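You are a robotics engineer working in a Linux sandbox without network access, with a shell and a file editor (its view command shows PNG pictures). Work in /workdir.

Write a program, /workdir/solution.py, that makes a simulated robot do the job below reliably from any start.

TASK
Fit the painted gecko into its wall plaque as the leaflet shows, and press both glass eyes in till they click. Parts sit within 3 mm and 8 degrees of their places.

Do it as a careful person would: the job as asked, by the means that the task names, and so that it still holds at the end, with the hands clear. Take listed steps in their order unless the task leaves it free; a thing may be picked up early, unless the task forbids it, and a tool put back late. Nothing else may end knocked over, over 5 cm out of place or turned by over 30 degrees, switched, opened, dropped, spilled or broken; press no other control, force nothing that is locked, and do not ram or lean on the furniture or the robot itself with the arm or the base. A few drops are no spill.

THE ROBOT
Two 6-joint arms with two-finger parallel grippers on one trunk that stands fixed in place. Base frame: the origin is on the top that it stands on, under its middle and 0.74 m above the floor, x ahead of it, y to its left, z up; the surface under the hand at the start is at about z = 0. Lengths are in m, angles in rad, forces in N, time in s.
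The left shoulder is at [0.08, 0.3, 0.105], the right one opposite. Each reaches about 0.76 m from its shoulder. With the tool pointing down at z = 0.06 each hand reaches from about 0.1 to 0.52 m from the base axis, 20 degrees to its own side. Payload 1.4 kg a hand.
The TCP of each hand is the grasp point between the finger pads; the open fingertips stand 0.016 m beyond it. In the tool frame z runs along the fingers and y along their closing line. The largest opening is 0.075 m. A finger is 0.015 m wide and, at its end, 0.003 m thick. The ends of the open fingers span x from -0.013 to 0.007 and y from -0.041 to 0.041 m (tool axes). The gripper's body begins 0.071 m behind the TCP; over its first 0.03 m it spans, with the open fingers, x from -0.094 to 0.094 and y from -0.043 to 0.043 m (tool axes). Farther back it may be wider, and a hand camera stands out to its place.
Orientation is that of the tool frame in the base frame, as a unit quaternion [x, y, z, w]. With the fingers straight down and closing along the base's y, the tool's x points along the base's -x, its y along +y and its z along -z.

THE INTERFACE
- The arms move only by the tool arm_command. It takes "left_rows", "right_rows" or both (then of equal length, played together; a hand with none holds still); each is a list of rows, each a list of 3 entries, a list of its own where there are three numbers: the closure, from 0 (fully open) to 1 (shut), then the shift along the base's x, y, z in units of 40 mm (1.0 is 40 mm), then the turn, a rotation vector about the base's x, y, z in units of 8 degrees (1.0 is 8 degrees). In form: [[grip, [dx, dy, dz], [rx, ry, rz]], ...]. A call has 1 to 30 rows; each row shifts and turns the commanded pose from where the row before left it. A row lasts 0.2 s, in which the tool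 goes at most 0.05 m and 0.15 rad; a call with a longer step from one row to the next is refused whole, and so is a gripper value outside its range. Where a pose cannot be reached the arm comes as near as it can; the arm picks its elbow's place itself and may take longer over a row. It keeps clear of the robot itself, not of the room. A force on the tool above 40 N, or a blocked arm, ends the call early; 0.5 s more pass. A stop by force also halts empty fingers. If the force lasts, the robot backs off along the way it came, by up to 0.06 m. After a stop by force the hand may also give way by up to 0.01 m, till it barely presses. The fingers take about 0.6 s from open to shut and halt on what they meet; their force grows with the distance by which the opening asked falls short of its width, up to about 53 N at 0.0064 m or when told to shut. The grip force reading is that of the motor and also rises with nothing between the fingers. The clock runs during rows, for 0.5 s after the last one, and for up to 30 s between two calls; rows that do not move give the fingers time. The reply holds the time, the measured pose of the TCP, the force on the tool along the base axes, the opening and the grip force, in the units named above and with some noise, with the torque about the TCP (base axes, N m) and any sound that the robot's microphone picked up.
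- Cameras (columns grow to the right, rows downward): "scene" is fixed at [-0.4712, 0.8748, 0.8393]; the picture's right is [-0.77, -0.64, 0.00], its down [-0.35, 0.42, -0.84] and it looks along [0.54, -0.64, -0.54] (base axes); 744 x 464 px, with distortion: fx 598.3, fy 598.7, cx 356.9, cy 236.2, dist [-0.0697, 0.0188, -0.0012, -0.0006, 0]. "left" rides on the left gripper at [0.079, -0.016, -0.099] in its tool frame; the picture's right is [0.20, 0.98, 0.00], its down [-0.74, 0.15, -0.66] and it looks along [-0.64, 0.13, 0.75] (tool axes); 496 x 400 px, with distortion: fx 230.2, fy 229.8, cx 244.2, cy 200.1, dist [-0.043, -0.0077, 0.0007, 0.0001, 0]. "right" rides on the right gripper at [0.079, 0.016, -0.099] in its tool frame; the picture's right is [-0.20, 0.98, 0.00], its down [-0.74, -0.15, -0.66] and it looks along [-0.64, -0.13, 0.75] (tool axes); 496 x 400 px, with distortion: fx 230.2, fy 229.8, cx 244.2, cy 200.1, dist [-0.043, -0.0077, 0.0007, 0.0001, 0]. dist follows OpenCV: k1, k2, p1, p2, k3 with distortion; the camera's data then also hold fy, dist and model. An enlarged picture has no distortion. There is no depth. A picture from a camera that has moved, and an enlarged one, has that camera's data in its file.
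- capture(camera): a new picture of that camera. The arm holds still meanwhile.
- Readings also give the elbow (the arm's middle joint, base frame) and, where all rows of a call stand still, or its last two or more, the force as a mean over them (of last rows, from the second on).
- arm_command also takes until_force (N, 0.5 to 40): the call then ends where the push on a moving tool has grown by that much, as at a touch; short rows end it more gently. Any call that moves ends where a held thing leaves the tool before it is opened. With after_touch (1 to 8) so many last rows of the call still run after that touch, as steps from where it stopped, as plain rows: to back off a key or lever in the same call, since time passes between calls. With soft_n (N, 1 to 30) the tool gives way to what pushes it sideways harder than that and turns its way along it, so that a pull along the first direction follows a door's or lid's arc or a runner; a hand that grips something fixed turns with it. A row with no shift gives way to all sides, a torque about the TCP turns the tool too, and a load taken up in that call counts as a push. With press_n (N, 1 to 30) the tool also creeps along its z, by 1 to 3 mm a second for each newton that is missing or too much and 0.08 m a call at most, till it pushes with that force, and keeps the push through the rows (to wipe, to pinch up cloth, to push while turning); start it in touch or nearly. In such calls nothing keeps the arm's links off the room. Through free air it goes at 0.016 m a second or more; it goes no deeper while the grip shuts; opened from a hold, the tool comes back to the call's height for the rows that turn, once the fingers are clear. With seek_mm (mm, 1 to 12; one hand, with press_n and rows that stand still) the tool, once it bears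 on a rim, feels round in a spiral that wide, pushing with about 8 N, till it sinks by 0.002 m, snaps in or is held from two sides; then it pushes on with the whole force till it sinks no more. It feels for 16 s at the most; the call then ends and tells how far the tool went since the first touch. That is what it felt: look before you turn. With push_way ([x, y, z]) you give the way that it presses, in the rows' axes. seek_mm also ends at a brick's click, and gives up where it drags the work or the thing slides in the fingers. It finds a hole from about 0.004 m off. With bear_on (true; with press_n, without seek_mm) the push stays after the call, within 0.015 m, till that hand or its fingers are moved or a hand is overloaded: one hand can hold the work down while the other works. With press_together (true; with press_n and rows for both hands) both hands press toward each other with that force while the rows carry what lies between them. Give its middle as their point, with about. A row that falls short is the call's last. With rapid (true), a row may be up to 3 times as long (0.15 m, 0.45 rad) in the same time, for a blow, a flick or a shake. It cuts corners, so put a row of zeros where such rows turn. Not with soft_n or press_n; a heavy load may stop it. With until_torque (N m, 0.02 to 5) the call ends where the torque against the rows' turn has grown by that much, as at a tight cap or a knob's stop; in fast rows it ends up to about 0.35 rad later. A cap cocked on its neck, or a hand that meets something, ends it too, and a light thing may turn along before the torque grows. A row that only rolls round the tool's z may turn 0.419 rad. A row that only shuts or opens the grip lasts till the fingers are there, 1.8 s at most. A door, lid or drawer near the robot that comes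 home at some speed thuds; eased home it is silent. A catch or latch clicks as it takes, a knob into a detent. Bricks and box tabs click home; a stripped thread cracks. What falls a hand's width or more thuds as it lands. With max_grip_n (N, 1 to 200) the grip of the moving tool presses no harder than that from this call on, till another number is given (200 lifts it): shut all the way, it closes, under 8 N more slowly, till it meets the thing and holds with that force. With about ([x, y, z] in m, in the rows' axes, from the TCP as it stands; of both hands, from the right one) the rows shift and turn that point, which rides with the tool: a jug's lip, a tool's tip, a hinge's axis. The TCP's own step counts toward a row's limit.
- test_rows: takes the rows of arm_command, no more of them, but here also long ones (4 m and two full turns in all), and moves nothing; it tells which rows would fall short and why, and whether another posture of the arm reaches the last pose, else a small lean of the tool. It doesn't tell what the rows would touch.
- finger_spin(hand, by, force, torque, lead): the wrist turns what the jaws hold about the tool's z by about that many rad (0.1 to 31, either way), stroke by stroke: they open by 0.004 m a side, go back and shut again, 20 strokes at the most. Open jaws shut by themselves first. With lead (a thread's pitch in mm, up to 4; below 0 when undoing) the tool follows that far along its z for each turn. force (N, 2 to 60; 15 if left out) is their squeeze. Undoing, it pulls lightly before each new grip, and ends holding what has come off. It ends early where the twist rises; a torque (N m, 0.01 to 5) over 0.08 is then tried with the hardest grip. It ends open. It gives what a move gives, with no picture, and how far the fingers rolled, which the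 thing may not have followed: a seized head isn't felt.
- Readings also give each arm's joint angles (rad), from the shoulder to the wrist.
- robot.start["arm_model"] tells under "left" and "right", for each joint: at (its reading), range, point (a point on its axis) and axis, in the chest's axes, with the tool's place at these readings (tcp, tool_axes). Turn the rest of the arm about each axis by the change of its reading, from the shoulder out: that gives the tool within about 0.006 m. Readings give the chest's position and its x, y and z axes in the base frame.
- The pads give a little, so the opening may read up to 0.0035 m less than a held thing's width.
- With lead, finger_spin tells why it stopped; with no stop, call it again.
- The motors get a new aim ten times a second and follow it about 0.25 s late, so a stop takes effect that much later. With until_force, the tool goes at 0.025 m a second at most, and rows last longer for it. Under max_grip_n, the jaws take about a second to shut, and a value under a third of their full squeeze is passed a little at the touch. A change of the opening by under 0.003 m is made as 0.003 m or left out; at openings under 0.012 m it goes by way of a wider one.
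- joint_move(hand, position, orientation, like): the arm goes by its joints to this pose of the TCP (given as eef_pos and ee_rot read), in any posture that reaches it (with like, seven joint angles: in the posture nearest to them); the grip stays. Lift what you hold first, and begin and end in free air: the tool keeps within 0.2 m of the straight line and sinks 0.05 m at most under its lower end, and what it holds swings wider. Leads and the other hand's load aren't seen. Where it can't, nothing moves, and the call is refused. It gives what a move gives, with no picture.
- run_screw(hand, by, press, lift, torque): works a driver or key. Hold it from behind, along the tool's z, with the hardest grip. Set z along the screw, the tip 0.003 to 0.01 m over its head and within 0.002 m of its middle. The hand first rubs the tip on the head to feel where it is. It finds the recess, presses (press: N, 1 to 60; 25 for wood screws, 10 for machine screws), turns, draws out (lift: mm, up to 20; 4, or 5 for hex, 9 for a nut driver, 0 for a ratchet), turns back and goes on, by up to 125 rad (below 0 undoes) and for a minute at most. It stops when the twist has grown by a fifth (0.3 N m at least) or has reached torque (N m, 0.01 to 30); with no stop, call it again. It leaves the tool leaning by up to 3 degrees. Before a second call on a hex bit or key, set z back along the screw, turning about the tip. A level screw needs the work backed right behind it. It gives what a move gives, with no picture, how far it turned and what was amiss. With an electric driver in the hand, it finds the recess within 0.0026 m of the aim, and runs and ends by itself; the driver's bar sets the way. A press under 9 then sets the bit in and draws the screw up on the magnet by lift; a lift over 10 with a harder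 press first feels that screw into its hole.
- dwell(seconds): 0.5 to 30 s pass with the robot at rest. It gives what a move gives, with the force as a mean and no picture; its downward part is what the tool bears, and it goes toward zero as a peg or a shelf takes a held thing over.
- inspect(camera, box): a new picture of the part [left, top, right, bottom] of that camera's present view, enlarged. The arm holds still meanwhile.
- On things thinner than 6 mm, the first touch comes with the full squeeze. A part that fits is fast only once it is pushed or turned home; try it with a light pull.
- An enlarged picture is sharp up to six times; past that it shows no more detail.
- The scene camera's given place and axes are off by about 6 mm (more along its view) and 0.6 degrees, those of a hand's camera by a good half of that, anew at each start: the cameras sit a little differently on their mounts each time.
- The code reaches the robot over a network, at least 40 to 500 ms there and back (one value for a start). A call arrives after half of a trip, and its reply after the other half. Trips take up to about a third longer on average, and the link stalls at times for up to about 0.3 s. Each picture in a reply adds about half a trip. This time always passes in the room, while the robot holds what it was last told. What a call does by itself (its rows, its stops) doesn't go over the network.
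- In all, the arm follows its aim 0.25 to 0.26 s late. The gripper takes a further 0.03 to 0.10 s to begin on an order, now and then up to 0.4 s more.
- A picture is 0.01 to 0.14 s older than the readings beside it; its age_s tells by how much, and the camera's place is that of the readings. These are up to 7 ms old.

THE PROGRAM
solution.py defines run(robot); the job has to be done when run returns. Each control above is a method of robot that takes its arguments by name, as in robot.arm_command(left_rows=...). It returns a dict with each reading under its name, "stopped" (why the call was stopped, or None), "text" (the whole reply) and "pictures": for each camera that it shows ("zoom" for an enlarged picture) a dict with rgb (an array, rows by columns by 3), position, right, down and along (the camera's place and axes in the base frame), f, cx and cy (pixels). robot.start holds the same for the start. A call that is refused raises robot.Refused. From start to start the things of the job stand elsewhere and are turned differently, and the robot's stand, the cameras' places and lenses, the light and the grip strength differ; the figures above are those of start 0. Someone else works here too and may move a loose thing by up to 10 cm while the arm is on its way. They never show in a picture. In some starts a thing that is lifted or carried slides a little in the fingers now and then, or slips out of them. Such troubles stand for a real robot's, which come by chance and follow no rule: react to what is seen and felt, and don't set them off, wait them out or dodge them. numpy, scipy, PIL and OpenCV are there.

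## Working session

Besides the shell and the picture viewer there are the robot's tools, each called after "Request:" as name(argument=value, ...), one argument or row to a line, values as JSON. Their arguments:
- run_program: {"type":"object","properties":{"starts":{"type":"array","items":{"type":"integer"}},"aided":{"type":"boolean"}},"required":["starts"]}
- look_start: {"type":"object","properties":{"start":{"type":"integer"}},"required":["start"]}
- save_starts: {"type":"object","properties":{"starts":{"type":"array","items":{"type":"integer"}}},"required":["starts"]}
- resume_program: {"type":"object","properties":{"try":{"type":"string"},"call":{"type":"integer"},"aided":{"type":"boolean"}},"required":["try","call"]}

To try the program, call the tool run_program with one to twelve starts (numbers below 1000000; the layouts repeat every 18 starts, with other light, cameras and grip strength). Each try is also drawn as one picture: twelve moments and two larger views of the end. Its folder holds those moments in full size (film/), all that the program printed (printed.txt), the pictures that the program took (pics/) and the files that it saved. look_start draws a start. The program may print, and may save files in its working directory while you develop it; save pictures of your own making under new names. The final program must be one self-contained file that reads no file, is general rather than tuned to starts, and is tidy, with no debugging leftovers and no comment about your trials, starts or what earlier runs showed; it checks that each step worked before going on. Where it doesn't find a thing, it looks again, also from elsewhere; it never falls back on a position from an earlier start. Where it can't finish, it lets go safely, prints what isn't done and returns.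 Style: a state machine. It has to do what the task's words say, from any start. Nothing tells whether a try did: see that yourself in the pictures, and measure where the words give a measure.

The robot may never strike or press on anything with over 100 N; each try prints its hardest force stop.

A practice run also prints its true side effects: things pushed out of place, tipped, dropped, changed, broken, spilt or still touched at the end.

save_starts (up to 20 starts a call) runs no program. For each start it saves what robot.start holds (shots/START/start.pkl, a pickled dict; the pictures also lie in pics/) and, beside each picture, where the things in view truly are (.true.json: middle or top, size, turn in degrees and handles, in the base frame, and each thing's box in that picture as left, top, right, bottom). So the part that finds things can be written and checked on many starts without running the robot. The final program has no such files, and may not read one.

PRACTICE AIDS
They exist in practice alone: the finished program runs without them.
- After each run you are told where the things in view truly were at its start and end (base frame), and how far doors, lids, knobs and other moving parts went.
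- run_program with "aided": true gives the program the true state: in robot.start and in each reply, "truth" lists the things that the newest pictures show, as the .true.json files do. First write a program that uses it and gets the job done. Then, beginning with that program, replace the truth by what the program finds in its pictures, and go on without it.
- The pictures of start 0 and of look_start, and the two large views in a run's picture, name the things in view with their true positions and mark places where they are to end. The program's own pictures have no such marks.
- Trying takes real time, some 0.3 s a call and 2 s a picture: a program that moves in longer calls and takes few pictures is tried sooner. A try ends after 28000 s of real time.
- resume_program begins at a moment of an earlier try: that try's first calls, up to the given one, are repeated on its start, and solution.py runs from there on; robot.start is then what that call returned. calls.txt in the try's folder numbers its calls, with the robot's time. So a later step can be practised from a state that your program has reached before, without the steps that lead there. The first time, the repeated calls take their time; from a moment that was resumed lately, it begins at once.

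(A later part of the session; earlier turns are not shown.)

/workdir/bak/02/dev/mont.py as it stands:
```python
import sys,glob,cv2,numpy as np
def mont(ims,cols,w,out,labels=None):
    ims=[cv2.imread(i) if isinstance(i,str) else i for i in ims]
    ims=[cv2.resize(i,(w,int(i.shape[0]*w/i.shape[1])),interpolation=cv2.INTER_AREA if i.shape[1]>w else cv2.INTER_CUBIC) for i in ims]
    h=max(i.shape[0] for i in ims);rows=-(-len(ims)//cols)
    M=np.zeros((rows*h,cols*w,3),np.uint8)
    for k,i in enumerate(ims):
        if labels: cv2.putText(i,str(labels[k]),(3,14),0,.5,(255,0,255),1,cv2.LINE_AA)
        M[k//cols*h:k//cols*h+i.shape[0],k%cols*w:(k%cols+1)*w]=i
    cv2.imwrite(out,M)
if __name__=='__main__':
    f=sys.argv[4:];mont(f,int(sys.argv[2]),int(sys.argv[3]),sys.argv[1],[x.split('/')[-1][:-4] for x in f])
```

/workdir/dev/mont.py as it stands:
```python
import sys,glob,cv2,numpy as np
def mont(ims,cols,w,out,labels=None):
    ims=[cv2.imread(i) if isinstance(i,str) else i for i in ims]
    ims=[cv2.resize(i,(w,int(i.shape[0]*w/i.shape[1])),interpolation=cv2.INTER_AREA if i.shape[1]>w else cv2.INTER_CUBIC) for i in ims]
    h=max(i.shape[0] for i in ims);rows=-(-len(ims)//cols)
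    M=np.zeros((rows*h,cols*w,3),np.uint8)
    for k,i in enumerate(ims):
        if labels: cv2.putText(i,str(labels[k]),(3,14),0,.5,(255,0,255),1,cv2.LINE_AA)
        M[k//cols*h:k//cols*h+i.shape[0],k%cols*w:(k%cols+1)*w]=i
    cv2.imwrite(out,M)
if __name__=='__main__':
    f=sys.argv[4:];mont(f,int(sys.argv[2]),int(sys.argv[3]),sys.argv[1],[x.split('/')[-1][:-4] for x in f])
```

View /workdir/runs/019_start0/film.png

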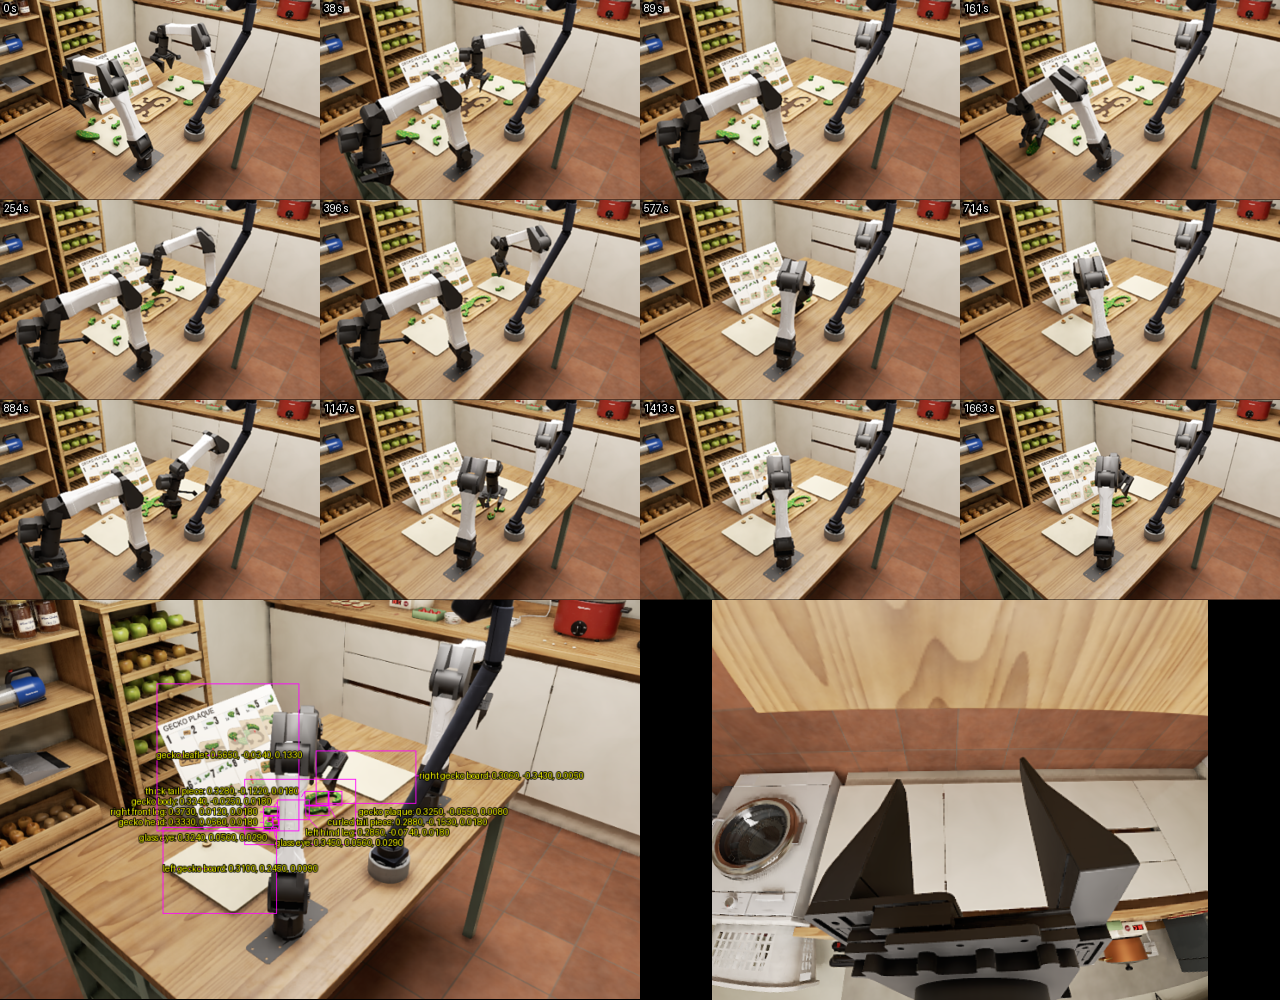

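```bash
cd /workdir; cat src/d_parts.py; sed -n 1,200p src/c_view.py
```

```text
# --------------------------------------------------------------------------------------
# The gecko's parts: recognised by their painted dots, measured by dots and outline
# --------------------------------------------------------------------------------------

GREEN = 0.02  # from here on View.green is the gecko's paint


def upright_edges(points, normals, z, *measuring):
    normals = at_height(normals, 0)
    return Edges(at_height(points, z), np.cross(UP, normals), normals, *measuring)


def triangles(points, neighbours, reach):
    """Counter-clockwise triples of points near each other that do not lie on a line."""
    distances = norm(points[:, None] - points)
    found = set()
    for i, row in enumerate(distances):
        near = [j for j in np.argsort(row)[1:neighbours + 1] if row[j] < reach]
        found.update(tuple(sorted((i, j, k))) for j, k in itertools.combinations(near, 2))
    triples = np.array(sorted(found), int).reshape(-1, 3)
    areas = np.linalg.det(points[triples[:, 1:]] - points[triples[:, :1]])
    triples[areas < 0] = triples[areas < 0, ::-1]
    return triples[abs(areas) > 3e-5]


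def painted_dots(view):
    """The pixels of the yellow and orange spots that have green paint, or its glare, round them."""
    paint = (view.green > GREEN) & (view.hidden == 0)
    if paint.sum() < 30:
        return np.zeros((0, 2))
    spots = view.on_level(np.argwhere(paint)[::7, ::-1], 0.02) - view.pose[:3, 3]
    scale = view.focal[0] / np.percentile(spots @ view.pose[:3, 2], 10)
    size = int(np.clip(0.005 * scale, 3, 30)) * 2 + 1
    disc = cv2.getStructuringElement(cv2.MORPH_ELLIPSE, (size, size))
    paint = (view.green > 0.3 * GREEN) & (cv2.dilate(paint.astype(np.uint8), disc, iterations=2) > 0)
    pixels = []
    for image in (view.warm - view.leaf, -2000 * np.clip(view.green, -GREEN, 0.6 * GREEN)):
        bright = cv2.morphologyEx(image, cv2.MORPH_TOPHAT, disc)
        local = cv2.dilate(bright, np.ones((size // 2 | 1,) * 2, np.uint8))
        labels, _ = ndimage.label((bright > np.maximum(14, 0.5 * local)) & (view.hidden == 0))
        for label, box in enumerate(ndimage.find_objects(labels), 1):
            box = tuple(slice(max(span.start - 3, 0), span.stop + 3) for span in box)
            spot = labels[box] == label
            if spot.sum() < max(3, (0.001 * scale) ** 2) or not paint[box].any():
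                continue
            ring = ndimage.binary_dilation(spot, iterations=3) & ~ndimage.binary_dilation(spot)
            if paint[box][ring].mean() > 0.6 and paint[box][spot].mean() < 0.7:
                pixel = np.add(ndimage.center_of_mass(bright[box] * spot), (box[0].start, box[1].start))[::-1]
                if all(norm(pixel - other) > 0.002 * scale for other in pixels):
                    pixels.append(pixel)
    return np.array(pixels).reshape(-1, 2)


class Part:
    """One piece of the gecko; pose is where it was last seen, seat where it lies in the plaque."""

    resting = pose(position=HALF * UP)

    def __init__(self, name):
        place, self.outline, dots = map(millimetres, SHAPES[name])
        self.name, self.pose, self.seat = name, None, None
        self.place = pose(position=(*place[0], BOARD))
        self.dots, self.radii = dots[:, :2], dots[:, 2]
        self.rim, self.outward = along_outline(self.outline, 0.0015)
        self.radius = norm(self.outline).max()
        self.sole = at_height(self.outline, 0)
        self.corners = np.r_[at_height(self.outline, HALF), at_height(self.outline, -HALF)]
        self.cloud = np.vstack([at_height(filled(self.outline, 0.0015), z) for z in (HALF, -HALF)]
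                               + [at_height(self.rim, z) for z in np.linspace(-HALF, HALF, 11)])
        self.rings = (self.dots[:, None] + self.radii[:, None, None] * circle(12)).reshape(-1, 2)
        self.inward = np.tile(-circle(12), (len(dots), 1))
        triples = triangles(self.dots, 7, 0.06)
        self.triples = np.vstack([np.roll(triples, k, 1) for k in range(3)])

    def alike(self):
        return self.pose[None]

    def hide(self, view, mask, M):
        view.fill_prism(mask, M, self.outline, -HALF, HALF)

    def skyline(self, view, M):
        """Which points of the top's outline have nothing green behind them."""
        own = view.others.copy()
        self.hide(view, own, M)
        beyond = self.rim + self.outward * max(0.0012, 2.5 * M[2, 3] / view.focal[0])
        away = ((inv(M)[:2, 3] - self.rim) * self.outward).sum(1) < 0
        return away & view.open_at(view.pixels(apply(M, at_height(beyond, HALF))), own)

    def edges(self, view, M):
        sky = self.skyline(view, M)
        return [upright_edges(self.rings, self.inward, HALF, view.red, 14, 0.3),
                upright_edges(self.rim[sky], -self.outward[sky], HALF - 0.0004, view.leaf, 12, 0.7)]

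    def best_of(self, view, poses):
        """Of many similar poses, the one whose paint and dots match the picture best."""
        inside = (self.rim - 0.0015 * self.outward)[::2]
        inside = inside[(norm(inside[:, None] - self.dots) > self.radii + 0.001).all(1)]
        outside = (self.rim + 0.002 * self.outward)[self.skyline(view, poses[len(poses) // 2])][::2]
        weights = np.r_[np.ones(len(inside)), -np.ones(len(outside)), np.full(len(self.dots), -6)]
        image = blur(np.clip(view.green / GREEN - 0.8, -1, 1), 0.0004 * view.focal[0] / poses[0, 2, 3])
        probes = at_height(np.r_[inside, outside, self.dots], HALF)
        return poses[score_poses(view, image, poses, probes, weights).argmax()]

    def refine(self, view, M, spread=(0.01,) * 3 + (0.3,) * 3):
        """The fit from a close guess, or None unless dots and outline, or many dots, agree."""
        fit = fit_edges(view, lambda M: self.edges(view, M), M, (0.002, 0.0015, 0.001, 0.0007), M, spread)
        dots, outline = fit.shares
        both = fit.counts[0] >= 20 and fit.counts[1] >= 10 and dots > 0.7 and outline > 0.55
        return fit if both or fit.counts[0] >= 44 and dots > 0.92 else None

    def follow(self, view, M, reach=0.006):
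        """The fit from a guess that may be off by some millimetres and degrees."""
        poses = slid_poses(M, reach, 0.001, np.arange(-9, 10, 3) * DEG)
        return self.refine(view, self.best_of(view, poses)) or self.recognise(view, painted_dots(view))

    def follow_held(self, view, M):
        return self.follow(view, M, 0.004)

    def matches(self, view, spots):
        """Likely pairings of the dots with spots on a level, from triangles that fit rigidly."""
        seen = triangles(spots, 4, 0.05)
        if not len(seen):
            return
        own = np.linalg.inv(self.dots[self.triples[:, 1:]] - self.dots[self.triples[:, :1]])
        maps = own[:, None] @ (spots[seen[:, 1:]] - spots[seen[:, :1]])
        rays = unit(at_height(spots[seen[:, 0]], 0.02) - view.pose[:3, 3])[:, :2]
        metric = maps @ (np.eye(2) - rays[:, :, None] * rays[:, None]) @ maps.swapaxes(-1, -2)
        least, most = np.moveaxis(np.sqrt(abs(np.linalg.eigvalsh(metric))), -1, 0)
        i, j = np.nonzero((abs(most - 1) < 0.2) & (least > 0.25))
        if not len(i):
            return
        offsets = self.dots - self.dots[self.triples[i, :1]]
        misses, nearest = KDTree(spots).query(offsets @ maps[i, j] + spots[seen[j, :1]])
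        merit = np.maximum(1 - (misses / (0.0015 + 0.04 * norm(offsets))) ** 2, 0)
        tried = set()
        for k in np.argsort(0.5 * abs(most[i, j] - 1) - merit.sum(1))[:40]:
            paired = np.flatnonzero(merit[k] > 0)
            key = (*paired, *nearest[k, paired])
            if len(paired) >= max(3, min(len(self.dots) // 2 + 1, 7)) and key not in tried:
                tried.add(key)
                yield paired, nearest[k, paired]

    def recognise(self, view, pixels):
        """Find the part anywhere in the picture by the pattern of the dots at these pixels."""
        if len(pixels) < 3:
            return None
        rays = view.rays(pixels)
        ideal = rays[:, :2] / rays[:, 2:]
        paint = np.clip(view.green / GREEN - 0.8, -1, 1)
        inside = at_height(self.rim - 0.002 * self.outward, HALF)
        guesses = []
        for own, seen in itertools.islice(self.matches(view, view.on_level(pixels, 0.02)[:, :2]), 12):
            lens = (at_height(self.dots[own], 0), ideal[seen], np.eye(3), None)
            if len(own) == 3:
                _, turns, shifts = cv2.solveP3P(*lens, flags=cv2.SOLVEPNP_AP3P)
            else:
                _, turns, shifts, _ = cv2.solvePnPGeneric(*lens, flags=cv2.SOLVEPNP_IPPE)
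            for turn, shift in zip(turns, shifts):
                M = twist(np.r_[shift.ravel(), turn.ravel()]) @ pose(position=-HALF * UP)
                if np.isfinite(M).all() and -0.04 < (view.pose @ M)[2, 3] < 0.12:
                    covered = score_poses(view, paint, M[None], inside, np.ones(len(inside)))[0]
                    guesses.append((len(own) / len(self.dots) + covered / len(inside), M))
        guesses.sort(key=lambda guess: -guess[0])
        fits = [self.refine(view, M) for merit, M in guesses[:4] if merit > 0.8]
        return max(filter(None, fits), key=lambda fit: sum(fit.shares), default=None)


# --------------------------------------------------------------------------------------
# Pictures, and fitting known edges to them
# --------------------------------------------------------------------------------------

def blur(image, sigma):
    return cv2.GaussianBlur(image, (0, 0), sigma)


class View:
    """One picture with its lens and the camera's pose in the base frame."""

    def __init__(self, picture):
        self.rgb = picture["rgb"].astype(np.float32)
        self.size = np.array(self.rgb.shape[1::-1])
        self.focal = np.array([picture["f"], picture.get("fy", picture["f"])])
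        self.centre = np.array([picture["cx"], picture["cy"]])
        self.dist = np.array(picture.get("dist", np.zeros(5)), float)
        u, _, v = np.linalg.svd(np.c_[picture["right"], picture["down"], picture["along"]])
        self.pose = pose(u @ v, picture["position"])
        self.hidden = np.zeros(self.rgb.shape[:2], np.uint8)  # where the robot or the leaflet is
        self.others = np.zeros_like(self.hidden)  # where the things are that are not looked for
        red, green, blue = np.moveaxis(blur(self.rgb, 0.6), 2, 0)
        self.red = red
        self.leaf, self.warm = green - red, red - blue
        self.green = (green - np.maximum(red, blue)) / (red + green + blue + 40)
        self.amber = (red - blue) / (red + blue + 30)

    def pixels(self, points):
        """Where points in the camera's frame show."""
        depth = np.maximum(points[..., 2], 1e-3)
        x, y = points[..., 0] / depth, points[..., 1] / depth
        if self.dist.any():
            k1, k2, p1, p2, k3 = self.dist
            r = np.minimum(x * x + y * y, 3.0)
            x, y = (x * k + 2 * p1 * x * y + p2 * (r + 2 * x * x),
                    y * k + 2 * p2 * x * y + p1 * (r + 2 * y * y))
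        return np.clip(np.stack([x, y], -1) * self.focal + self.centre, -9000, 9000)

    def shows(self, points):
        """Where points in the base frame show."""
        return self.pixels(apply(inv(self.pose), points))

    def rays(self, pixels):
        """Unit directions in the camera's frame through pixels."""
        pixels = np.asarray(pixels, float)
        ideal = (pixels.reshape(-1, 1, 2) - self.centre) / self.focal
        ideal = cv2.undistortPoints(ideal, np.eye(3), self.dist)[:, 0]
        return unit(at_height(ideal, 1.0)).reshape(pixels.shape[:-1] + (3,))

    def on_level(self, pixels, z):
        """The points at a height in the base frame that pixels show."""
        rays = self.rays(pixels) @ self.pose[:3, :3].T
        run = (z - self.pose[2, 3]) / np.minimum(rays[..., 2], -1e-3)
        return self.pose[:3, 3] + rays * run[..., None]

    @staticmethod
    def sample(image, pixels):
        flat = pixels.reshape(-1, 2)
        values = ndimage.map_coordinates(image, flat.T[::-1], order=1, mode="nearest")
        return values.reshape(pixels.shape[:-1])

    def open_at(self, pixels, hidden=None, border=2):
        """Which pixels lie in the picture with nothing known in front of them."""
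        hidden = self.hidden if hidden is None else hidden
        inside = ((pixels >= border) & (pixels <= self.size - 1 - border)).all(-1)
        index = np.clip(np.rint(pixels).astype(int), 0, self.size - 1)
        return inside & (hidden[index[..., 1], index[..., 0]] == 0)

    def fill_hull(self, mask, points):
        points = points[points[:, 2] > 0.01]
        if len(points) < 3:
            return
        hull = cv2.convexHull(self.pixels(points).astype(np.float32))
        cv2.fillConvexPoly(mask, np.rint(hull).astype(np.int32), 1)

    def fill_prism(self, mask, M, outline, bottom, top):
        """Draw an upright prism that has the pose M in the camera's frame."""
        if M[2, 3] < 0.5 * norm(M[:3, 3]):
            return
        low, high = (np.rint(self.pixels(apply(M, at_height(outline, z)))).astype(np.int32)
                     for z in (bottom, top))
        cv2.fillPoly(mask, [high], 1)
        for wall in np.stack([low, np.roll(low, -1, 0), np.roll(high, -1, 0), high], 1):
            cv2.fillConvexPoly(mask, wall, 1)


class Edges:
    """Points on a thing's edges: across each, along its normal, a channel rises."""

    def __init__(self, points, tangents, normals, channel, contrast, sigma, hidden=None):
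        self.points, self.tangents, self.normals = points, tangents, normals
        self.channel, self.contrast, self.sigma, self.hidden = channel, contrast, sigma, hidden

    def measure(self, view, M, reach):
        """Look across each open point; give the points, their directions, the finds and hits."""
        seen = apply(M, self.points)
        here = view.pixels(seen)
        along = unit(view.pixels(apply(M, self.points + 1e-4 * self.tangents)) - here)
        across = np.c_[along[:, 1], -along[:, 0]]
        step = view.pixels(apply(M, self.points + 1e-4 * self.normals)) - here
        across *= np.sign((across * step).sum(1))[:, None]
        keep = (seen[:, 2] > 0.02) & view.open_at(here, self.hidden)
        keep &= view.open_at(here + 2 * across, self.hidden)
        keep &= view.open_at(here - 2 * across, self.hidden)
        if not keep.any():
            return self.points[keep], across[keep], here[keep], np.zeros(0, bool)
        here, across = here[keep], across[keep]
        span = np.clip(reach * view.focal[0] / seen[keep, 2], 1.5, 40)
        offsets = np.arange(-np.ceil(span.max()) - 3, np.ceil(span.max()) + 3.1, 0.5)
        line = here[:, None] + offsets[:, None] * across[:, None]
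        profile = view.sample(self.channel, line)
        rise = ndimage.gaussian_filter1d(profile, 1.6, axis=1, order=1, mode="nearest") * 6
        nearness = np.where(abs(offsets) <= span[:, None], 1 - 0.5 * (offsets / span[:, None]) ** 2, 0)
        peaks = (rise >= np.roll(rise, 1, 1)) & (rise > np.roll(rise, -1, 1))
        merit = rise * nearness * peaks * view.open_at(line, self.hidden)
        best = np.clip(merit.argmax(1), 1, len(offsets) - 2)
        rows = np.arange(len(best))
        before, peak, after = (rise[rows, best + k] for k in (-1, 0, 1))
        fraction = np.clip(0.5 * (after - before) / (2 * peak - before - after + 1e-9), -1, 1)
        found = here + (offsets[best] + 0.5 * fraction)[:, None] * across
        return self.points[keep], across, found, (merit[rows, best] > 0) & (peak > self.contrast)


class Fit:
    """A thing's pose in the camera's frame, its weight, and how well each kind of edge agrees."""

    def __init__(self, M, information, counts, shares):
        self.M, self.information, self.counts, self.shares = M, information, counts, shares
        self.count = int(sum(counts))
        self.share = np.dot(counts, shares) / max(self.count, 1)


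def fit_edges(view, edges_at, M, reaches, prior, spread):
    """Refine the pose M on the edges that edges_at(M) lists, held loosely to a prior pose."""
    stiffness = np.diag(1 / np.asarray(spread, float) ** 2) if np.ndim(spread) == 1 else spread
    for reach in reaches:
        groups = edges_at(M)
        measured = [group.measure(view, M, reach) for group in groups]
        points, across, found, hits = (np.concatenate(column) for column in zip(*measured))
        kinds = np.concatenate([np.full(len(m[0]), i) for i, m in enumerate(measured)])
        sigma = np.array([group.sigma for group in groups])[kinds]
        if hits.sum() < 6:
            return Fit(M, np.zeros((6, 6)), [0] * len(groups), [0] * len(groups))
        for softness in (1.0, 0.6, 0.4, 0.4):
            seen = apply(M, points)
            scale = view.focal[0] / seen[:, 2]
            error = ((view.pixels(seen) - found) * across).sum(1)
            slope = np.c_[across, -(across * seen[:, :2]).sum(1) / seen[:, 2]] * scale[:, None]
            slope = slope @ M[:3, :3]
            jacobian = np.c_[slope, np.cross(points, slope)]
            cutoff = np.maximum(1.6 * softness * reach * scale, 3 * sigma)
            weight = hits * np.maximum(1 - (error / cutoff) ** 2, 0) ** 2 / sigma ** 2
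            information = (jacobian.T * weight) @ jacobian
            pull = (jacobian.T * weight) @ error + stiffness @ untwist(inv(prior) @ M)
            M = M @ twist(-np.linalg.solve(information + stiffness, pull))
    agrees = hits & (abs(error) < np.maximum(0.0005 * scale, 0.8))
    counts = [(kinds == i).sum() for i in range(len(groups))]
    shares = [agrees[kinds == i].sum() / max(count, 1) for i, count in enumerate(counts)]
    return Fit(M, information, counts, shares)


def score_poses(view, image, poses, probes, weights):
    """For many poses in the camera's frame, the weighted sum of an image at a thing's probes."""
    padded = np.pad(np.where(view.hidden > 0, 0, image), 1).astype(np.float32)
    scores = []
    for chunk in np.array_split(poses.astype(np.float32), 1 + len(poses) * len(probes) // 500000):
        seen = probes.astype(np.float32) @ chunk[:, :3, :3].transpose(0, 2, 1) + chunk[:, None, :3, 3]
        index = np.clip(view.pixels(seen) + 1.5, 0, view.size + 1).astype(np.int32)
        scores.append(padded[index[..., 1], index[..., 0]] @ weights)
    return np.concatenate(scores)


def slid_poses(M, reach, step, turns=(0.0,), axes=None):
    """The pose M shifted over a grid and turned, within its own level or that of given axes."""
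    axes = M[:3, :3] if axes is None else axes
    run = np.arange(-round(reach / step), round(reach / step) + 1) * step
    shifts = at_height(np.stack(np.meshgrid(run, run), -1).reshape(-1, 2), 0) @ axes.T
    poses = np.array([pose(rot(axes[:, 2] * turn) @ M[:3, :3], M[:3, 3]) for turn in turns])
    poses = np.repeat(poses[:, None], len(shifts), 1)
    poses[:, :, :3, 3] += shifts
    return poses.reshape(-1, 4, 4)
```

```bash
cd /workdir; cat src/e_table.py; cat dev/lib.py; d=runs/019_start0/dbg; python3 dev/mont.py v/a.png 3 496 $d/107_*.jpg $d/108_*.jpg $d/109_*.jpg $d/113_*.jpg $d/117_*.jpg $d/118_*.jpg $d/*_c526.jpg $d/*_c611.jpg $d/*_c985.jpg
```

```text
# --------------------------------------------------------------------------------------
# The flat things: plaque, boards and leaflet, found by their patterns as seen from above
# --------------------------------------------------------------------------------------

CORNER = np.array([0.0, -0.8])  # of the stretch of table that is searched and mapped
EXTENT = np.array([0.8, 1.6])
CELL = 0.003
PLAQUE_OUTLINE = rectangle(0.31, 0.188)
BOARD_OUTLINE = rectangle(0.21, 0.26)
LEAFLET_WIDTH, LEAFLET_DEPTH, LEAFLET_HEIGHT, LEAFLET_LEAN = 0.42, 0.2, 0.27, 0.5


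def from_above(view, image, z):
    """An image laid onto a level of the table, rows along y, and where the view reaches."""
    x, y = np.meshgrid(*(CORNER[k] + np.arange(0, EXTENT[k], CELL) for k in (0, 1)))
    seen = apply(inv(view.pose), np.stack([x, y, np.full_like(x, z)], -1))
    pixels = view.pixels(seen)
    steep = view.pose[2, 3] - z > 0.33 * norm(seen)
    reached = view.open_at(pixels) & steep & (seen[..., 2] > 0.4 * norm(seen))
    return view.sample(image, pixels).astype(np.float32), reached


def green_patches(view):
    """For each patch of paint that no known part explains, the points that it covers."""
    known, _ = from_above(view, view.others.astype(np.float32), 0.018)
    paint, reached = from_above(view, (view.green > GREEN).astype(np.float32), 0.018)
    paint = (blur(paint * reached, 1) > 0.5) & ~ndimage.binary_dilation(known > 0.5, iterations=3)
    labels, count = ndimage.label(paint)
    patches = [CORNER + np.argwhere(labels == label)[:, ::-1] * CELL for label in range(1, count + 1)]
    return [at_height(patch, 0.018) for patch in patches if len(patch) > 30]


def find_pattern(image, layers, yaws, z):
    """The level pose at which polygons with given values match a map best, and the score."""
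    half = int(max(norm(polygon).max() for polygon, _ in layers) / CELL) + 1
    padded, best = np.pad(image.astype(np.float32), half), (-np.inf, None)
    for yaw in yaws:
        pattern = np.zeros((2 * half + 1,) * 2, np.float32)
        for polygon, value in layers:
            corners = polygon @ rot_z(yaw)[:2, :2].T / CELL + half
            cv2.fillPoly(pattern, [np.rint(corners * 8).astype(np.int32)], value, shift=3)
        _, score, _, cell = cv2.minMaxLoc(cv2.matchTemplate(padded, pattern, cv2.TM_CCORR))
        score /= abs(pattern).sum()
        if score > best[0]:
            best = score, flat_pose(*(CORNER + np.array(cell) * CELL), z, yaw)
    return best


def leaflet_mask(view, foot, lowest):
    """Where the leaflet's face shows in a picture, from a height up."""
    sheet = grid(np.linspace(-1, 1, 12) * (LEAFLET_WIDTH / 2 + 0.01), np.linspace(lowest, LEAFLET_HEIGHT, 8))
    mask = np.zeros_like(view.hidden)
    view.fill_hull(mask, apply(inv(view.pose) @ foot, np.c_[sheet[:, 1] * LEAFLET_LEAN, sheet]))
    return mask


def paleness(views, z, leaflet=None):
    """A map that is 1 on paper and boards, -1 on wood and 0 where no view reaches."""
    total = weight = 0
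    for view in views:
        red, blue = view.rgb[..., 0], view.rgb[..., 2]
        pale, reached = from_above(view, np.clip((blue / (red + 20) - 0.66) / 0.06, -1, 1), z)
        if leaflet is not None:
            reached &= from_above(view, leaflet_mask(view, leaflet, 0), z)[0] == 0
        trust = reached / view.camera.accuracy
        total, weight = total + pale * trust, weight + trust
    return total / np.maximum(weight, 1)


def find_leaflet(views):
    """The middle of the leaflet's front foot, with x pointing behind it, or None."""
    layers = [(rectangle(0.04, LEAFLET_WIDTH + 0.06) + (0.002, 0), -1),
              (rectangle(0.022, LEAFLET_WIDTH) + (0.011, 0), 1.4)]
    pale = paleness(views, 0)
    pale[:, :int(0.3 / CELL)] = 0
    score, foot = find_pattern(pale, layers, np.arange(-30, 31) * DEG, 0)
    return foot if score > 0.3 else None


def find_boards(views, leaflet):
    pale, boards = paleness(views, BOARD, leaflet), []
    pale[:int(0.22 / CELL)] = pale[-int(0.22 / CELL):] = 0
    layers = [(BOARD_OUTLINE * 1.12, -1), (BOARD_OUTLINE, 1), (BOARD_OUTLINE * 0.88, 0.15)]
    for _ in range(2):
        score, board = find_pattern(pale, layers, np.arange(-90, 90, 2) * DEG, 0)
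        if score > 0.3:
            boards.append(board)
            corners = (apply(board, at_height(BOARD_OUTLINE, 0))[:, :2] - CORNER) / CELL
            cv2.fillPoly(pale, [corners.astype(np.int32)], -1)
    return boards


class Plaque:
    """Measured by the rim of its recess and by the dots of the parts that lie in it."""

    def __init__(self, parts):
        self.pose, self.parts = None, parts
        self.rim, self.outward = along_outline(RECESS, 0.0015)

    def seated(self):
        return [part for part in self.parts if part.seat is not None]

    def darkness(self, view):
        return np.where(view.green > GREEN, 0.5, 1.0).astype(np.float32) * view.red

    def edges(self, view, M):
        hidden = view.hidden | view.others
        for part in self.seated():
            part.hide(view, hidden, M @ part.seat)
        near = ((inv(M)[:2, 3] - self.rim) * self.outward).sum(1) > 0
        groups = [upright_edges(self.rim[side], self.outward[side], HALF, view.red, 20, sigma, hidden)
                  for side, sigma in ((near, 0.3), (~near, 0.7))]
        for part in self.seated():
            points = apply(part.seat, at_height(part.rings, HALF))
            normals = at_height(part.inward, 0) @ part.seat[:3, :3].T
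            groups.append(Edges(points, np.cross(UP, normals), normals, view.red, 14, 0.6))
        return groups

    def track(self, view, M):
        """The fit from a guess that a picture from nearly the same place has given, or None."""
        spread = (0.0007, 0.0007, 0.0005, 0.003, 0.003, 0.003)
        fit = fit_edges(view, lambda M: self.edges(view, M), M, (0.002, 0.0015, 0.001, 0.0008), M, spread)
        return fit if fit.count > 20 and fit.share > 0.8 else None

    def follow(self, view, M, reach=0.005, spread=(0.005, 0.005, 0.002, 0.004, 0.004, 0.03)):
        """The fit from a guess that may be off by as much as reach, or None."""
        dark = self.darkness(view)
        shown = view.pixels(apply(M, at_height(self.rim, HALF)))
        shown = shown[view.open_at(shown)]
        if len(shown) < 30:
            return None
        image = np.clip((blur(dark, 1.5) - view.sample(blur(dark, 12), shown).mean()) / 40, -1, 1)
        band = 0.002 + reach / 12
        probes = np.r_[(self.rim + band * self.outward)[::3], (self.rim - band * self.outward)[::3]]
        weights = np.repeat([1.0, -1.0], len(probes) // 2)
        poses = slid_poses(M, reach, reach / 8, np.linspace(-4, 4, 7) * reach)
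        best = poses[score_poses(view, image, poses, at_height(probes, HALF), weights).argmax()]
        reaches = np.geomspace(0.001 + reach / 4, 0.0008, 6)
        fits = [fit_edges(view, lambda M: self.edges(view, M), start, reaches, M, spread) for start in (best, M)]
        return max((fit for fit in fits if fit.count > 60 and fit.share > 0.6),
                   key=lambda fit: fit.share, default=None)

    def recognise(self, view):
        """Find the plaque anywhere in the picture."""
        dark, reached = from_above(view, self.darkness(view), 2 * HALF)
        around = blur(dark * reached, 10) / (blur(reached.astype(np.float32), 10) + 1e-6)
        image = np.clip((dark / (around + 1) - 1) / 0.2, -1, 1) * reached
        layers = [(PLAQUE_OUTLINE * 0.92, 0.3), (RECESS, -1)]
        _, guess = find_pattern(image, layers, np.arange(0, 360, 4) * DEG, HALF)
        return self.follow(view, inv(view.pose) @ guess, 0.02, (0.03,) * 3 + (0.06,) * 3)
import glob,sys,pickle,json,time
sys.path.insert(0,'/workdir/dev')
from load import readpic,load
from mont import mont
for _f in sorted(glob.glob('/workdir/src/*.py')): exec(compile(open(_f).read(),_f,'exec'))
exec(open('/workdir/dev/devlayer.py').read())
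np.set_printoptions(precision=3,suppress=True,linewidth=170)
def truth(s): return json.load(open(f'/workdir/shots/{s%18}/pics/000_scene.true.json'))['things']
def tpose(t): return pose(rot_z(t['yaw']*DEG),t['centre'])
MM=np.array([1e3]*3+[1/DEG]*3)
def pics(run):
    n=lambda f:int(f.split('/')[-1].split('_')[0]);fs=sorted(glob.glob(run+'/pics/*.png'),key=n)
    return [f for f in fs if n(f)>n(fs[0])]
def dview(run,k):
    d=pickle.load(open(glob.glob(f'{run}/dbg/{k:03d}_*.pkl')[0],'rb'));v=View(readpic(pics(run)[d['pic']-1]));v.pose=d['pose']
    v.hidden,v.others=(np.unpackbits(d[k])[:v.hidden.size].reshape(v.hidden.shape) for k in('hidden','others'));return v
def state(f):
    job,n=Unpick(io.BytesIO(zlib.decompress(open(f,'rb').read()))).load();return migrate(job)
def u8(a,lo,hi): return cv2.cvtColor(np.clip((a-lo)/(hi-lo)*255,0,255).astype(np.uint8),cv2.COLOR_GRAY2BGR)
```

View /workdir/v/a.png

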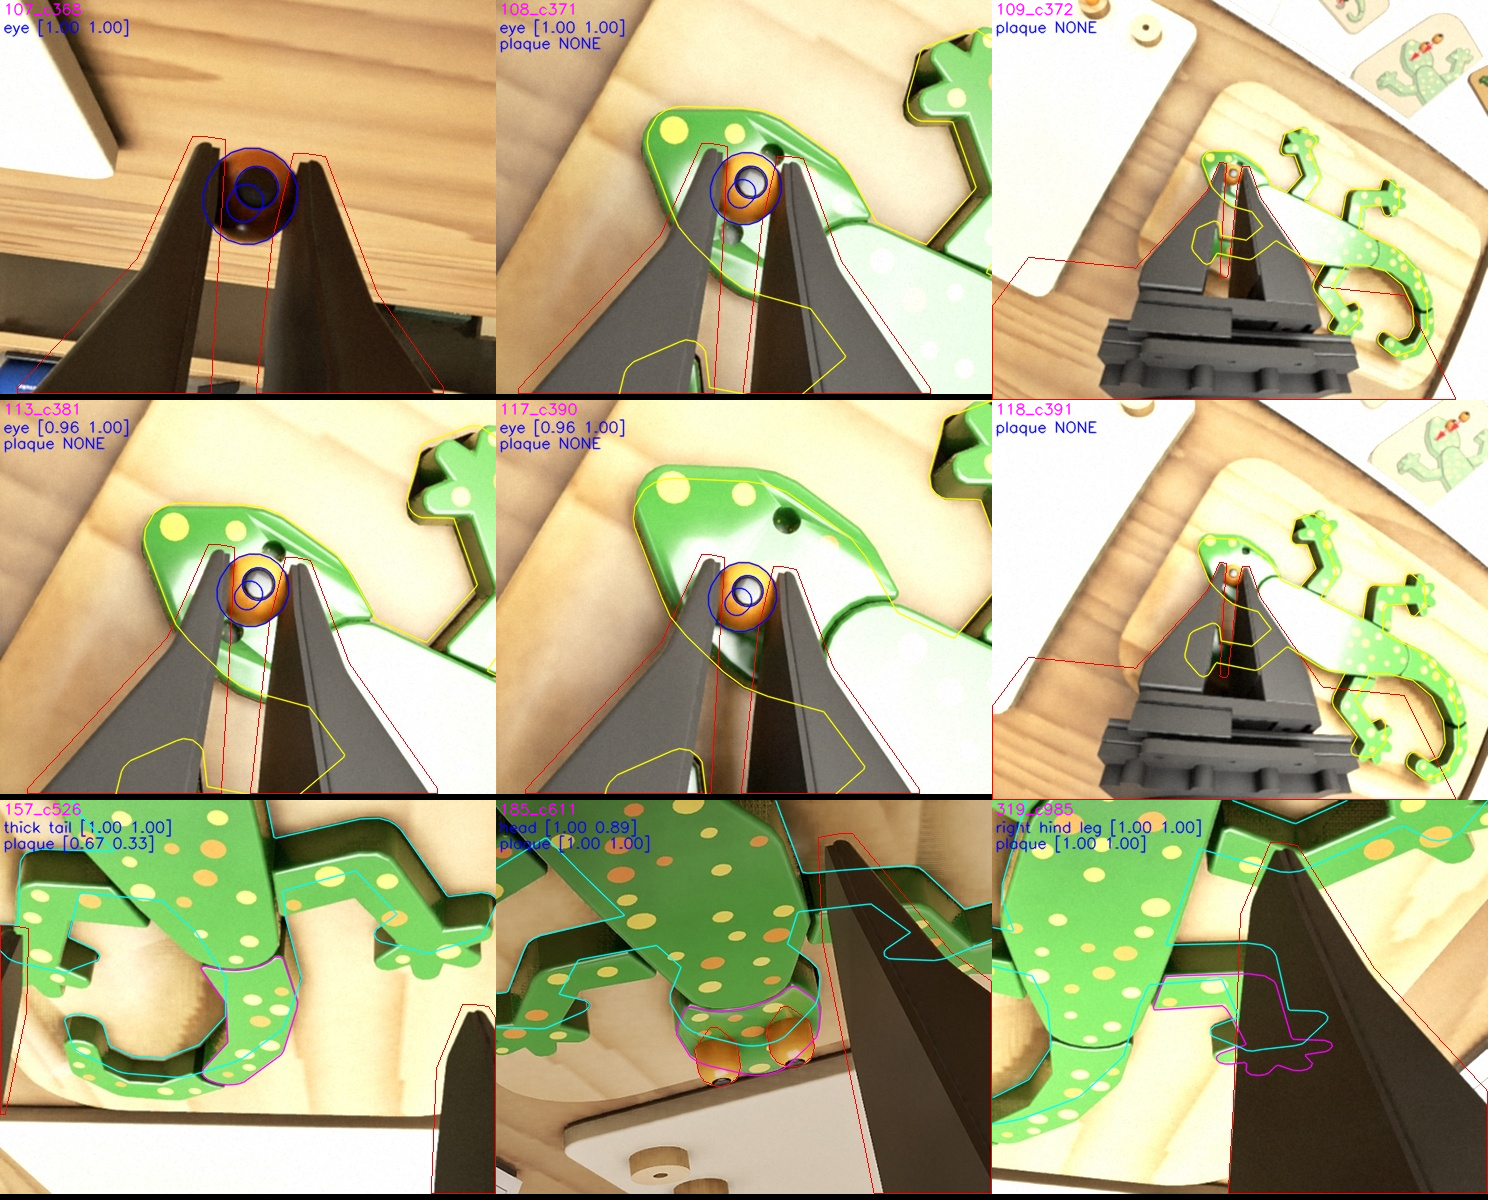

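```bash
cd /workdir; cat src/f_eyes.py; awk '$1>=484 && $1<=500' runs/019_start3/log.txt | cut -c1-170
```

```text
# --------------------------------------------------------------------------------------
# The glass eyes. An eye's frame has its origin under the glass and z towards the pupil.
# --------------------------------------------------------------------------------------

def turned(profile):
    """Points on the surface that a list of radii and heights in mm sweeps round z."""
    return np.vstack([at_height(radius * circle(20), z) for radius, z in millimetres(profile)])


GLASS = turned("6,0 5.95,6.5 4.85,9 2.5,10.7")
PEG = turned("2.3,0 2.3,-4.7 1.3,-6")
PUPIL = turned("2.7,10.5 2.7,11")
EYE_RADIUS, EYE_TOP = 0.006, 0.011
EYE_MIDDLE = np.array([0, 0, 0.005])
HOLDER_RADIUS, HOLDER_TOP = 0.012, 0.018
PROPPED = 103 * DEG  # tilted further, an eye lies with its peg up on something


def silhouette(view, M, points, *measuring):
    """The edges of a convex thing as the camera sees it, with normals pointing inward."""
    hull = points[cv2.convexHull(view.pixels(apply(M, points)).astype(np.float32), returnPoints=False)[:, 0]]
    sides = np.roll(hull, -1, 0) - hull
    rays = unit(hull - inv(M)[:3, 3])
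    ends = np.cumsum(norm(np.cross(sides, rays)))
    stations = np.arange(0.0003, ends[-1], 0.0006)
    side = np.searchsorted(ends, stations)
    spots = hull[side] + sides[side] * (1 - (ends[side] - stations) / np.diff(ends, prepend=0)[side])[:, None]
    normals = unit(np.cross(sides[side], rays[side]))
    normals *= np.sign(((points.mean(0) - spots) * normals).sum(1))[:, None]
    return Edges(spots, unit(sides[side]), normals, *measuring)


def amber_spots(view):
    """Where on the table something small and amber shows, the most striking first."""
    amber, reached = from_above(view, view.amber, 0.015)
    paint, _ = from_above(view, (view.green > GREEN).astype(np.float32), 0.015)
    amber = np.where(reached, amber, 0)
    peaks = (blur(amber, 1.0) - np.maximum(blur(amber, 4), 0.25)) * (blur(paint, 2) < 0.25)
    found = np.argwhere((peaks == cv2.dilate(peaks, np.ones((7, 7), np.uint8))) & (peaks > 0.07))
    found = found[np.argsort(-peaks[tuple(found.T)])]
    return at_height(CORNER + found[:, ::-1] * CELL, 0.015)


class Eye:
    """One glass eye; pose is where it was last seen, seat where it stands in the head."""

    name, radius = "eye", 0.011
    resting = pose(rot_y(-88 * DEG), EYE_RADIUS * UP)
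    corners, sole = np.r_[GLASS, PEG], np.zeros((1, 3))
    cloud = np.linspace(corners, EYE_MIDDLE, 6).reshape(-1, 3)

    def __init__(self, head):
        self.head, self.pose = head, None
        self.sightings, self.propped = [], False

    @property
    def pose(self):
        if self.seat is None:
            return self.loose_pose
        return None if self.head.pose is None else self.head.pose @ self.seat

    @pose.setter
    def pose(self, T):
        self.loose_pose, self.seat, self.home = T, None, False

    def sit_in(self, socket):
        self.seat = pose(position=socket + 0.0014 * UP)

    def standing(self):
        return tilt_of(self.pose) < 45 * DEG

    def alike(self):
        """The poses that the eye's turning round its own axis allows a grip to start from."""
        return self.pose @ yaws(24 if self.standing() else 1)

    @staticmethod
    def hide(view, mask, M):
        view.fill_hull(mask, apply(M, np.r_[GLASS, PEG]))

    @staticmethod
    def edges(view, M, peg):
        """The outlines of the glass, of the pupil where it borders on the glass, and of the peg."""
        def covered(points, mask):
            mask = mask.copy()
            view.fill_hull(mask, apply(M, points))
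            return mask

        nothing = np.zeros_like(view.hidden)
        facing = unit(inv(M)[:3, 3])[2] > 0.15
        stem = covered(PEG, view.hidden) if peg else view.hidden
        glass = covered(GLASS * 1.1 - (0, 0, 0.0005), view.hidden)
        beyond = view.hidden | (1 - covered(GLASS * 0.94 + (0, 0, 0.0003), nothing))
        return [silhouette(view, M, GLASS, view.amber, 0.06, 0.6, covered(PUPIL * (1.2, 1.2, 1), stem) if facing else stem),
                silhouette(view, M, PUPIL, -view.red, 20, 0.3, beyond if facing else 1 - nothing),
                silhouette(view, M, PEG, view.amber, 0.04, 1.5, glass if peg else 1 - nothing)]

    def refine(self, view, M, spread, peg=True):
        """The fit from a close guess, or None unless the glass and the pupil agree."""
        rough = fit_edges(view, lambda M: self.edges(view, M, peg)[::2], M, (0.004, 0.003, 0.002), M, spread)
        fit = fit_edges(view, lambda M: self.edges(view, M, peg), rough.M, (0.0015, 0.001, 0.0007, 0.0007), M, spread)
        pupil = fit.counts[1] < 6 or fit.shares[1] > 0.6
        agreeing = np.dot(fit.counts[:2], fit.shares[:2]) > 0.7 * sum(fit.counts[:2])
        return fit if pupil and agreeing and fit.counts[0] > 5 and fit.count > 16 else None

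    def best_of(self, view, starts):
        def merit(fit):
            return np.dot(fit.counts, 2 * np.array(fit.shares) - 1) - 8 * (tilt_of(view.pose @ fit.M) > PROPPED)

        return max(filter(None, (self.refine(view, *start) for start in starts)), key=merit, default=None)

    def follow(self, view, M):
        return self.recognise(view, apply(view.pose @ M, EYE_MIDDLE))

    def follow_held(self, view, M):
        """The fit between the pads. The picture tells neither its distance nor its lean, which are kept."""
        ray = unit(inv(M)[:3, 3] * (1, 0, 1))
        stiffness = np.diag(1 / np.array([0.003, 0.0002, 0.003, 0.005, 0.001, 0.001]) ** 2)
        stiffness[:3, :3] += np.outer(ray, ray) / 0.00005 ** 2
        slips = [M @ pose(position=np.cross(ray, (0, slip, 0))) for slip in (0, -0.006, -0.003, 0.003, 0.006)]
        fit = self.best_of(view, [(slip, stiffness) for slip in slips])
        return fit if fit and (apart(fit.M, M)[0] < 0.001 or fit.shares[0] > 0.5) else None

    def follow_seated(self, view, socket):
        """The fit with the peg in a socket, at any depth."""
        spread = (0.00002, 0.00002, 0.005, 0.002, 0.002, 0.001)
        return self.best_of(view, [(socket @ pose(position=z * UP), spread, False) for z in (0, 0.002, 0.004)])

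    def recognise(self, view, point):
        """Fit an eye, standing or lying any way round, to the amber nearest to a point."""
        seen = apply(inv(view.pose), point)
        scale = view.focal[0] / seen[2]
        rows, columns = np.indices(view.amber.shape)
        distance = norm(np.dstack([columns, rows]) - view.pixels(seen)) / scale
        merit = blur(np.clip(view.amber - 0.3, 0, 0.25) * (view.hidden == 0), 0.003 * scale)
        row, column = np.unravel_index((merit * np.exp(-(distance / 0.04) ** 2)).argmax(), merit.shape)
        middle = view.on_level((column, row), point[2])
        starts = [(np.eye(3), (0.02, 0.02, 0.01, 0.03, 0.03, 0.03), False)]
        starts += [(rot_z(yaw * DEG) @ rot_y(-tilt * DEG), (0.01, 0.02, 0.02, 0.4, 0.03, 0.03), True)
                   for tilt in (88, 115) for yaw in range(0, 360, 30)]
        fit = self.best_of(view, [(inv(view.pose) @ pose(axes, middle - axes @ EYE_MIDDLE), spread, peg)
                                  for axes, spread, peg in starts])
        if fit is None or fit.counts[0] < 25:
            return None
        inside = view.pixels(apply(fit.M, EYE_MIDDLE + at_height(0.004 * circle(12), 0)))
        return fit if np.median(view.sample(view.amber, inside)) > 0.38 else None
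484 t564 ground [0.34 -0.63 1.62] [0.80 -0.50 6.70]
484 t564 at pick [0.34 -0.63 -1.00] [-0.88 0.62 0.59 -0.38 0.03 0.08]
485 t565 width 0.0105 0.0120
487 t566   saw 132 eye [1.00 0.00]  [0.2813 0.2009 0.0584] yaw 56.6 tilt 88.7 [15 0 21]
487 t566 hold change [0.04 -0.05 -0.28 -0.14 0.03 -0.00]
487 t566 == CARRY eye
487 t566 onward left final c0.2 lean0 w12 gap0
488 t566 go left [0.3577 0.0598 0.0796] 1
489 t572 == ALIGN eye
490 t572   saw 133 eye [1.00 0.00]  [0.3644 0.0593 0.0616] yaw -178.6 tilt 1.0 [12 0 21]
490 t572 hold change [-0.01 -0.02 0.08 -0.03 -0.00 0.00]
490 t572   saw 133 plaque [0.71 0.75]  [0.3750 -0.0494 0.0077] yaw -87.0 tilt 0.4 [7 4 118]
490 t572 offset [2.36 1.56 36.11 -1.08 -0.23 -1.67] F [-1.40 0.60 -0.40] lag [3.03 1.14 4.58]
492 t573   saw 134 eye [1.00 0.00]  [0.3688 0.0606 0.0512] yaw -176.4 tilt 1.7 [13 0 21]
492 t573 hold change [-0.00 0.01 0.01 0.01 -0.00 0.00]
492 t573 offset [-2.09 0.50 25.69 1.09 0.89 0.50] F [-0.10 -3.10 1.30] lag [1.26 1.48 -2.06]
493 t575 == PEG eye
495 t579 RIM [7.85 -1.18 6.61] [-0.50 1.00 1.60]
497 t580   saw 135 eye [1.00 0.00]  [0.3666 0.0609 0.0359] yaw -176.9 tilt 0.1 [14 0 21]
497 t580 hold change [-0.00 -0.01 -0.01 0.02 -0.00 0.00]
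497 t580 offset [0.25 0.11 10.40 -0.09 -0.22 -0.01] F [-0.50 -0.90 0.80] lag [1.25 2.48 -2.62]
498 t582   landed [1.24 -1.70 6.39] [-0.60 0.00 2.60]
499 t584   landed [2.03 -2.14 6.39] [-1.30 1.70 2.20]
500 t587 PEG left [0.00 0.00] at [-0.31 -0.11 10.40] to [2.95 -1.91 6.30]
```

```bash
cd /workdir; ls runs/019_start3/dbg/*_c{48,49,54}*.jpg runs/019_start5/dbg/*_c{44,45,46}*.jpg runs/019_start6/dbg/*_c{50,51,55}*.jpg | tr '\n' ' '
```

```text
runs/019_start3/dbg/014_c49.jpg runs/019_start3/dbg/019_c54.jpg runs/019_start3/dbg/132_c487.jpg runs/019_start3/dbg/133_c490.jpg runs/019_start3/dbg/134_c492.jpg runs/019_start3/dbg/135_c497.jpg runs/019_start3/dbg/148_c540.jpg runs/019_start3/dbg/149_c542.jpg runs/019_start3/dbg/150_c549.jpg runs/019_start5/dbg/013_c45.jpg runs/019_start5/dbg/134_c441.jpg runs/019_start5/dbg/135_c444.jpg runs/019_start5/dbg/136_c446.jpg runs/019_start5/dbg/137_c451.jpg runs/019_start5/dbg/138_c453.jpg runs/019_start5/dbg/139_c455.jpg runs/019_start5/dbg/140_c457.jpg runs/019_start5/dbg/141_c463.jpg runs/019_start5/dbg/142_c465.jpg runs/019_start6/dbg/015_c50.jpg runs/019_start6/dbg/016_c51.jpg runs/019_start6/dbg/020_c55.jpg runs/019_start6/dbg/157_c500.jpg runs/019_start6/dbg/158_c502.jpg runs/019_start6/dbg/159_c509.jpg runs/019_start6/dbg/160_c512.jpg runs/019_start6/dbg/161_c514.jpg runs/019_start6/dbg/162_c519.jpg runs/019_start6/dbg/172_c555.jpg runs/019_start6/dbg/173_c557.jpg 
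```

```bash
cd /workdir; a=runs/019_start3/dbg; b=runs/019_start5/dbg; c=runs/019_start6/dbg; python3 dev/mont.py v/a.png 3 496 $a/133_c490.jpg $a/135_c497.jpg $a/149_c542.jpg $b/134_c441.jpg $b/136_c446.jpg $b/138_c453.jpg $c/158_c502.jpg $c/160_c512.jpg $c/173_c557.jpg;  awk '$1>=436 && $1<=462' runs/019_start5/log.txt | cut -c1-170
```

```text
438 t494 ground [0.93 -0.27 0.59] [-1.60 1.70 4.40]
438 t494 at pick [0.93 -0.27 -1.00] [0.16 0.53 1.28 -0.29 -0.78 0.34]
439 t495 width 0.0106 0.0120
441 t497   saw 134 eye [1.00 1.00]  [0.3656 0.1118 0.0554] yaw -49.4 tilt 86.6 [25 25 0]
441 t497 hold change [-1.19 -0.04 0.11 0.22 0.12 0.01]
441 t497 == CARRY eye
441 t497 onward left final c0.3 lean0 w12 gap0
442 t497 go left [0.3315 0.1391 0.0780] 3
443 t502 == ALIGN eye
444 t502   saw 135 eye [1.00 1.00]  [0.3257 0.1299 0.0690] yaw 56.9 tilt 0.9 [24 23 0]
444 t502 hold change [-0.05 0.03 0.03 0.01 0.07 0.00]
444 t502   saw 135 plaque [0.83 1.00]  [0.3029 0.0195 0.0104] yaw -92.0 tilt 0.3 [12 2 26]
444 t502 offset [0.41 -0.43 40.24 -0.15 -0.61 -1.04] F [-2.30 -1.00 -1.00] lag [0.03 0.14 -3.26]
446 t504   saw 136 eye [1.00 1.00]  [0.3264 0.1297 0.0498] yaw 58.5 tilt 0.3 [24 23 0]
446 t504 hold change [-0.01 0.00 0.03 0.07 0.06 0.00]
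446 t504   saw 136 plaque [0.90 1.00]  [0.3027 0.0194 0.0104] yaw -92.1 tilt 0.4 [10 1 24]
446 t504 offset [0.73 -0.93 20.68 0.35 0.23 0.72] F [0.6000 0.4000 0.3000] lag [-1.41 0.27 -5.02]
447 t506 == PEG eye
449 t509 RIM [-0.70 4.65 4.04] [-0.50 0.40 1.80]
451 t511   saw 137 eye [1.00 1.00]  [0.3248 0.1290 0.0346] yaw 57.7 tilt 0.4 [24 23 0]
451 t511 hold change [-0.02 0.02 0.03 0.06 0.04 0.00]
451 t511   saw 137 plaque [1.00 1.00]  [0.3024 0.0191 0.0091] yaw -92.4 tilt 0.5 [13 1 23]
451 t511 offset [-0.62 0.39 6.98 0.29 -0.03 0.17] F [-5.40 -0.80 0.90] lag [-0.58 0.67 -4.40]
453 t513   saw 138 eye [1.00 1.00]  [0.3264 0.1289 0.0351] yaw 57.6 tilt 0.2 [24 23 0]
453 t513 hold change [-0.00 0.01 0.03 0.09 0.03 0.00]
453 t513   saw 138 plaque [0.91 1.00]  [0.3024 0.0194 0.0098] yaw -92.2 tilt 0.5 [11 2 22]
453 t513 offset [0.13 -1.35 6.42 -0.03 0.24 -0.12] F [0.20 0.10 2.00] lag [-1.65 1.06 -4.75]
455 t515   saw 139 eye [1.00 1.00]  [0.3256 0.1293 0.0364] yaw 57.7 tilt 0.3 [24 24 0]
455 t515 hold change [0.00 0.04 0.03 0.13 0.04 0.00]
455 t515   saw 139 plaque [1.00 1.00]  [0.3022 0.0195 0.0090] yaw -92.3 tilt 0.7 [13 2 22]
455 t515 offset [0.09 -0.50 8.27 0.11 0.34 0.17] F [0.00 0.00 1.10] lag [-1.82 1.15 -5.52]
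457 t516   saw 140 eye [0.96 1.00]  [0.3247 0.1300 0.0357] yaw 57.6 tilt 0.5 [26 25 0]
457 t516 hold change [-0.01 0.03 0.03 0.13 0.05 0.00]
457 t516   saw 140 plaque [1.00 1.00]  [0.3021 0.0195 0.0078] yaw -92.4 tilt 0.7 [11 2 22]
457 t516 offset [0.19 0.74 8.69 0.57 0.43 0.09] F [0.20 -0.60 0.70] lag [-1.39 0.59 -5.75]
459 t520   landed [-0.95 -0.56 4.79] [-0.10 -1.00 2.40]
460 t522   landed [-1.20 -1.19 4.85] [0.80 0.00 2.30]
461 t524 PEG left [0.00 0.00] at [-0.23 -0.16 7.07] to [-1.20 -1.63 4.90]
```

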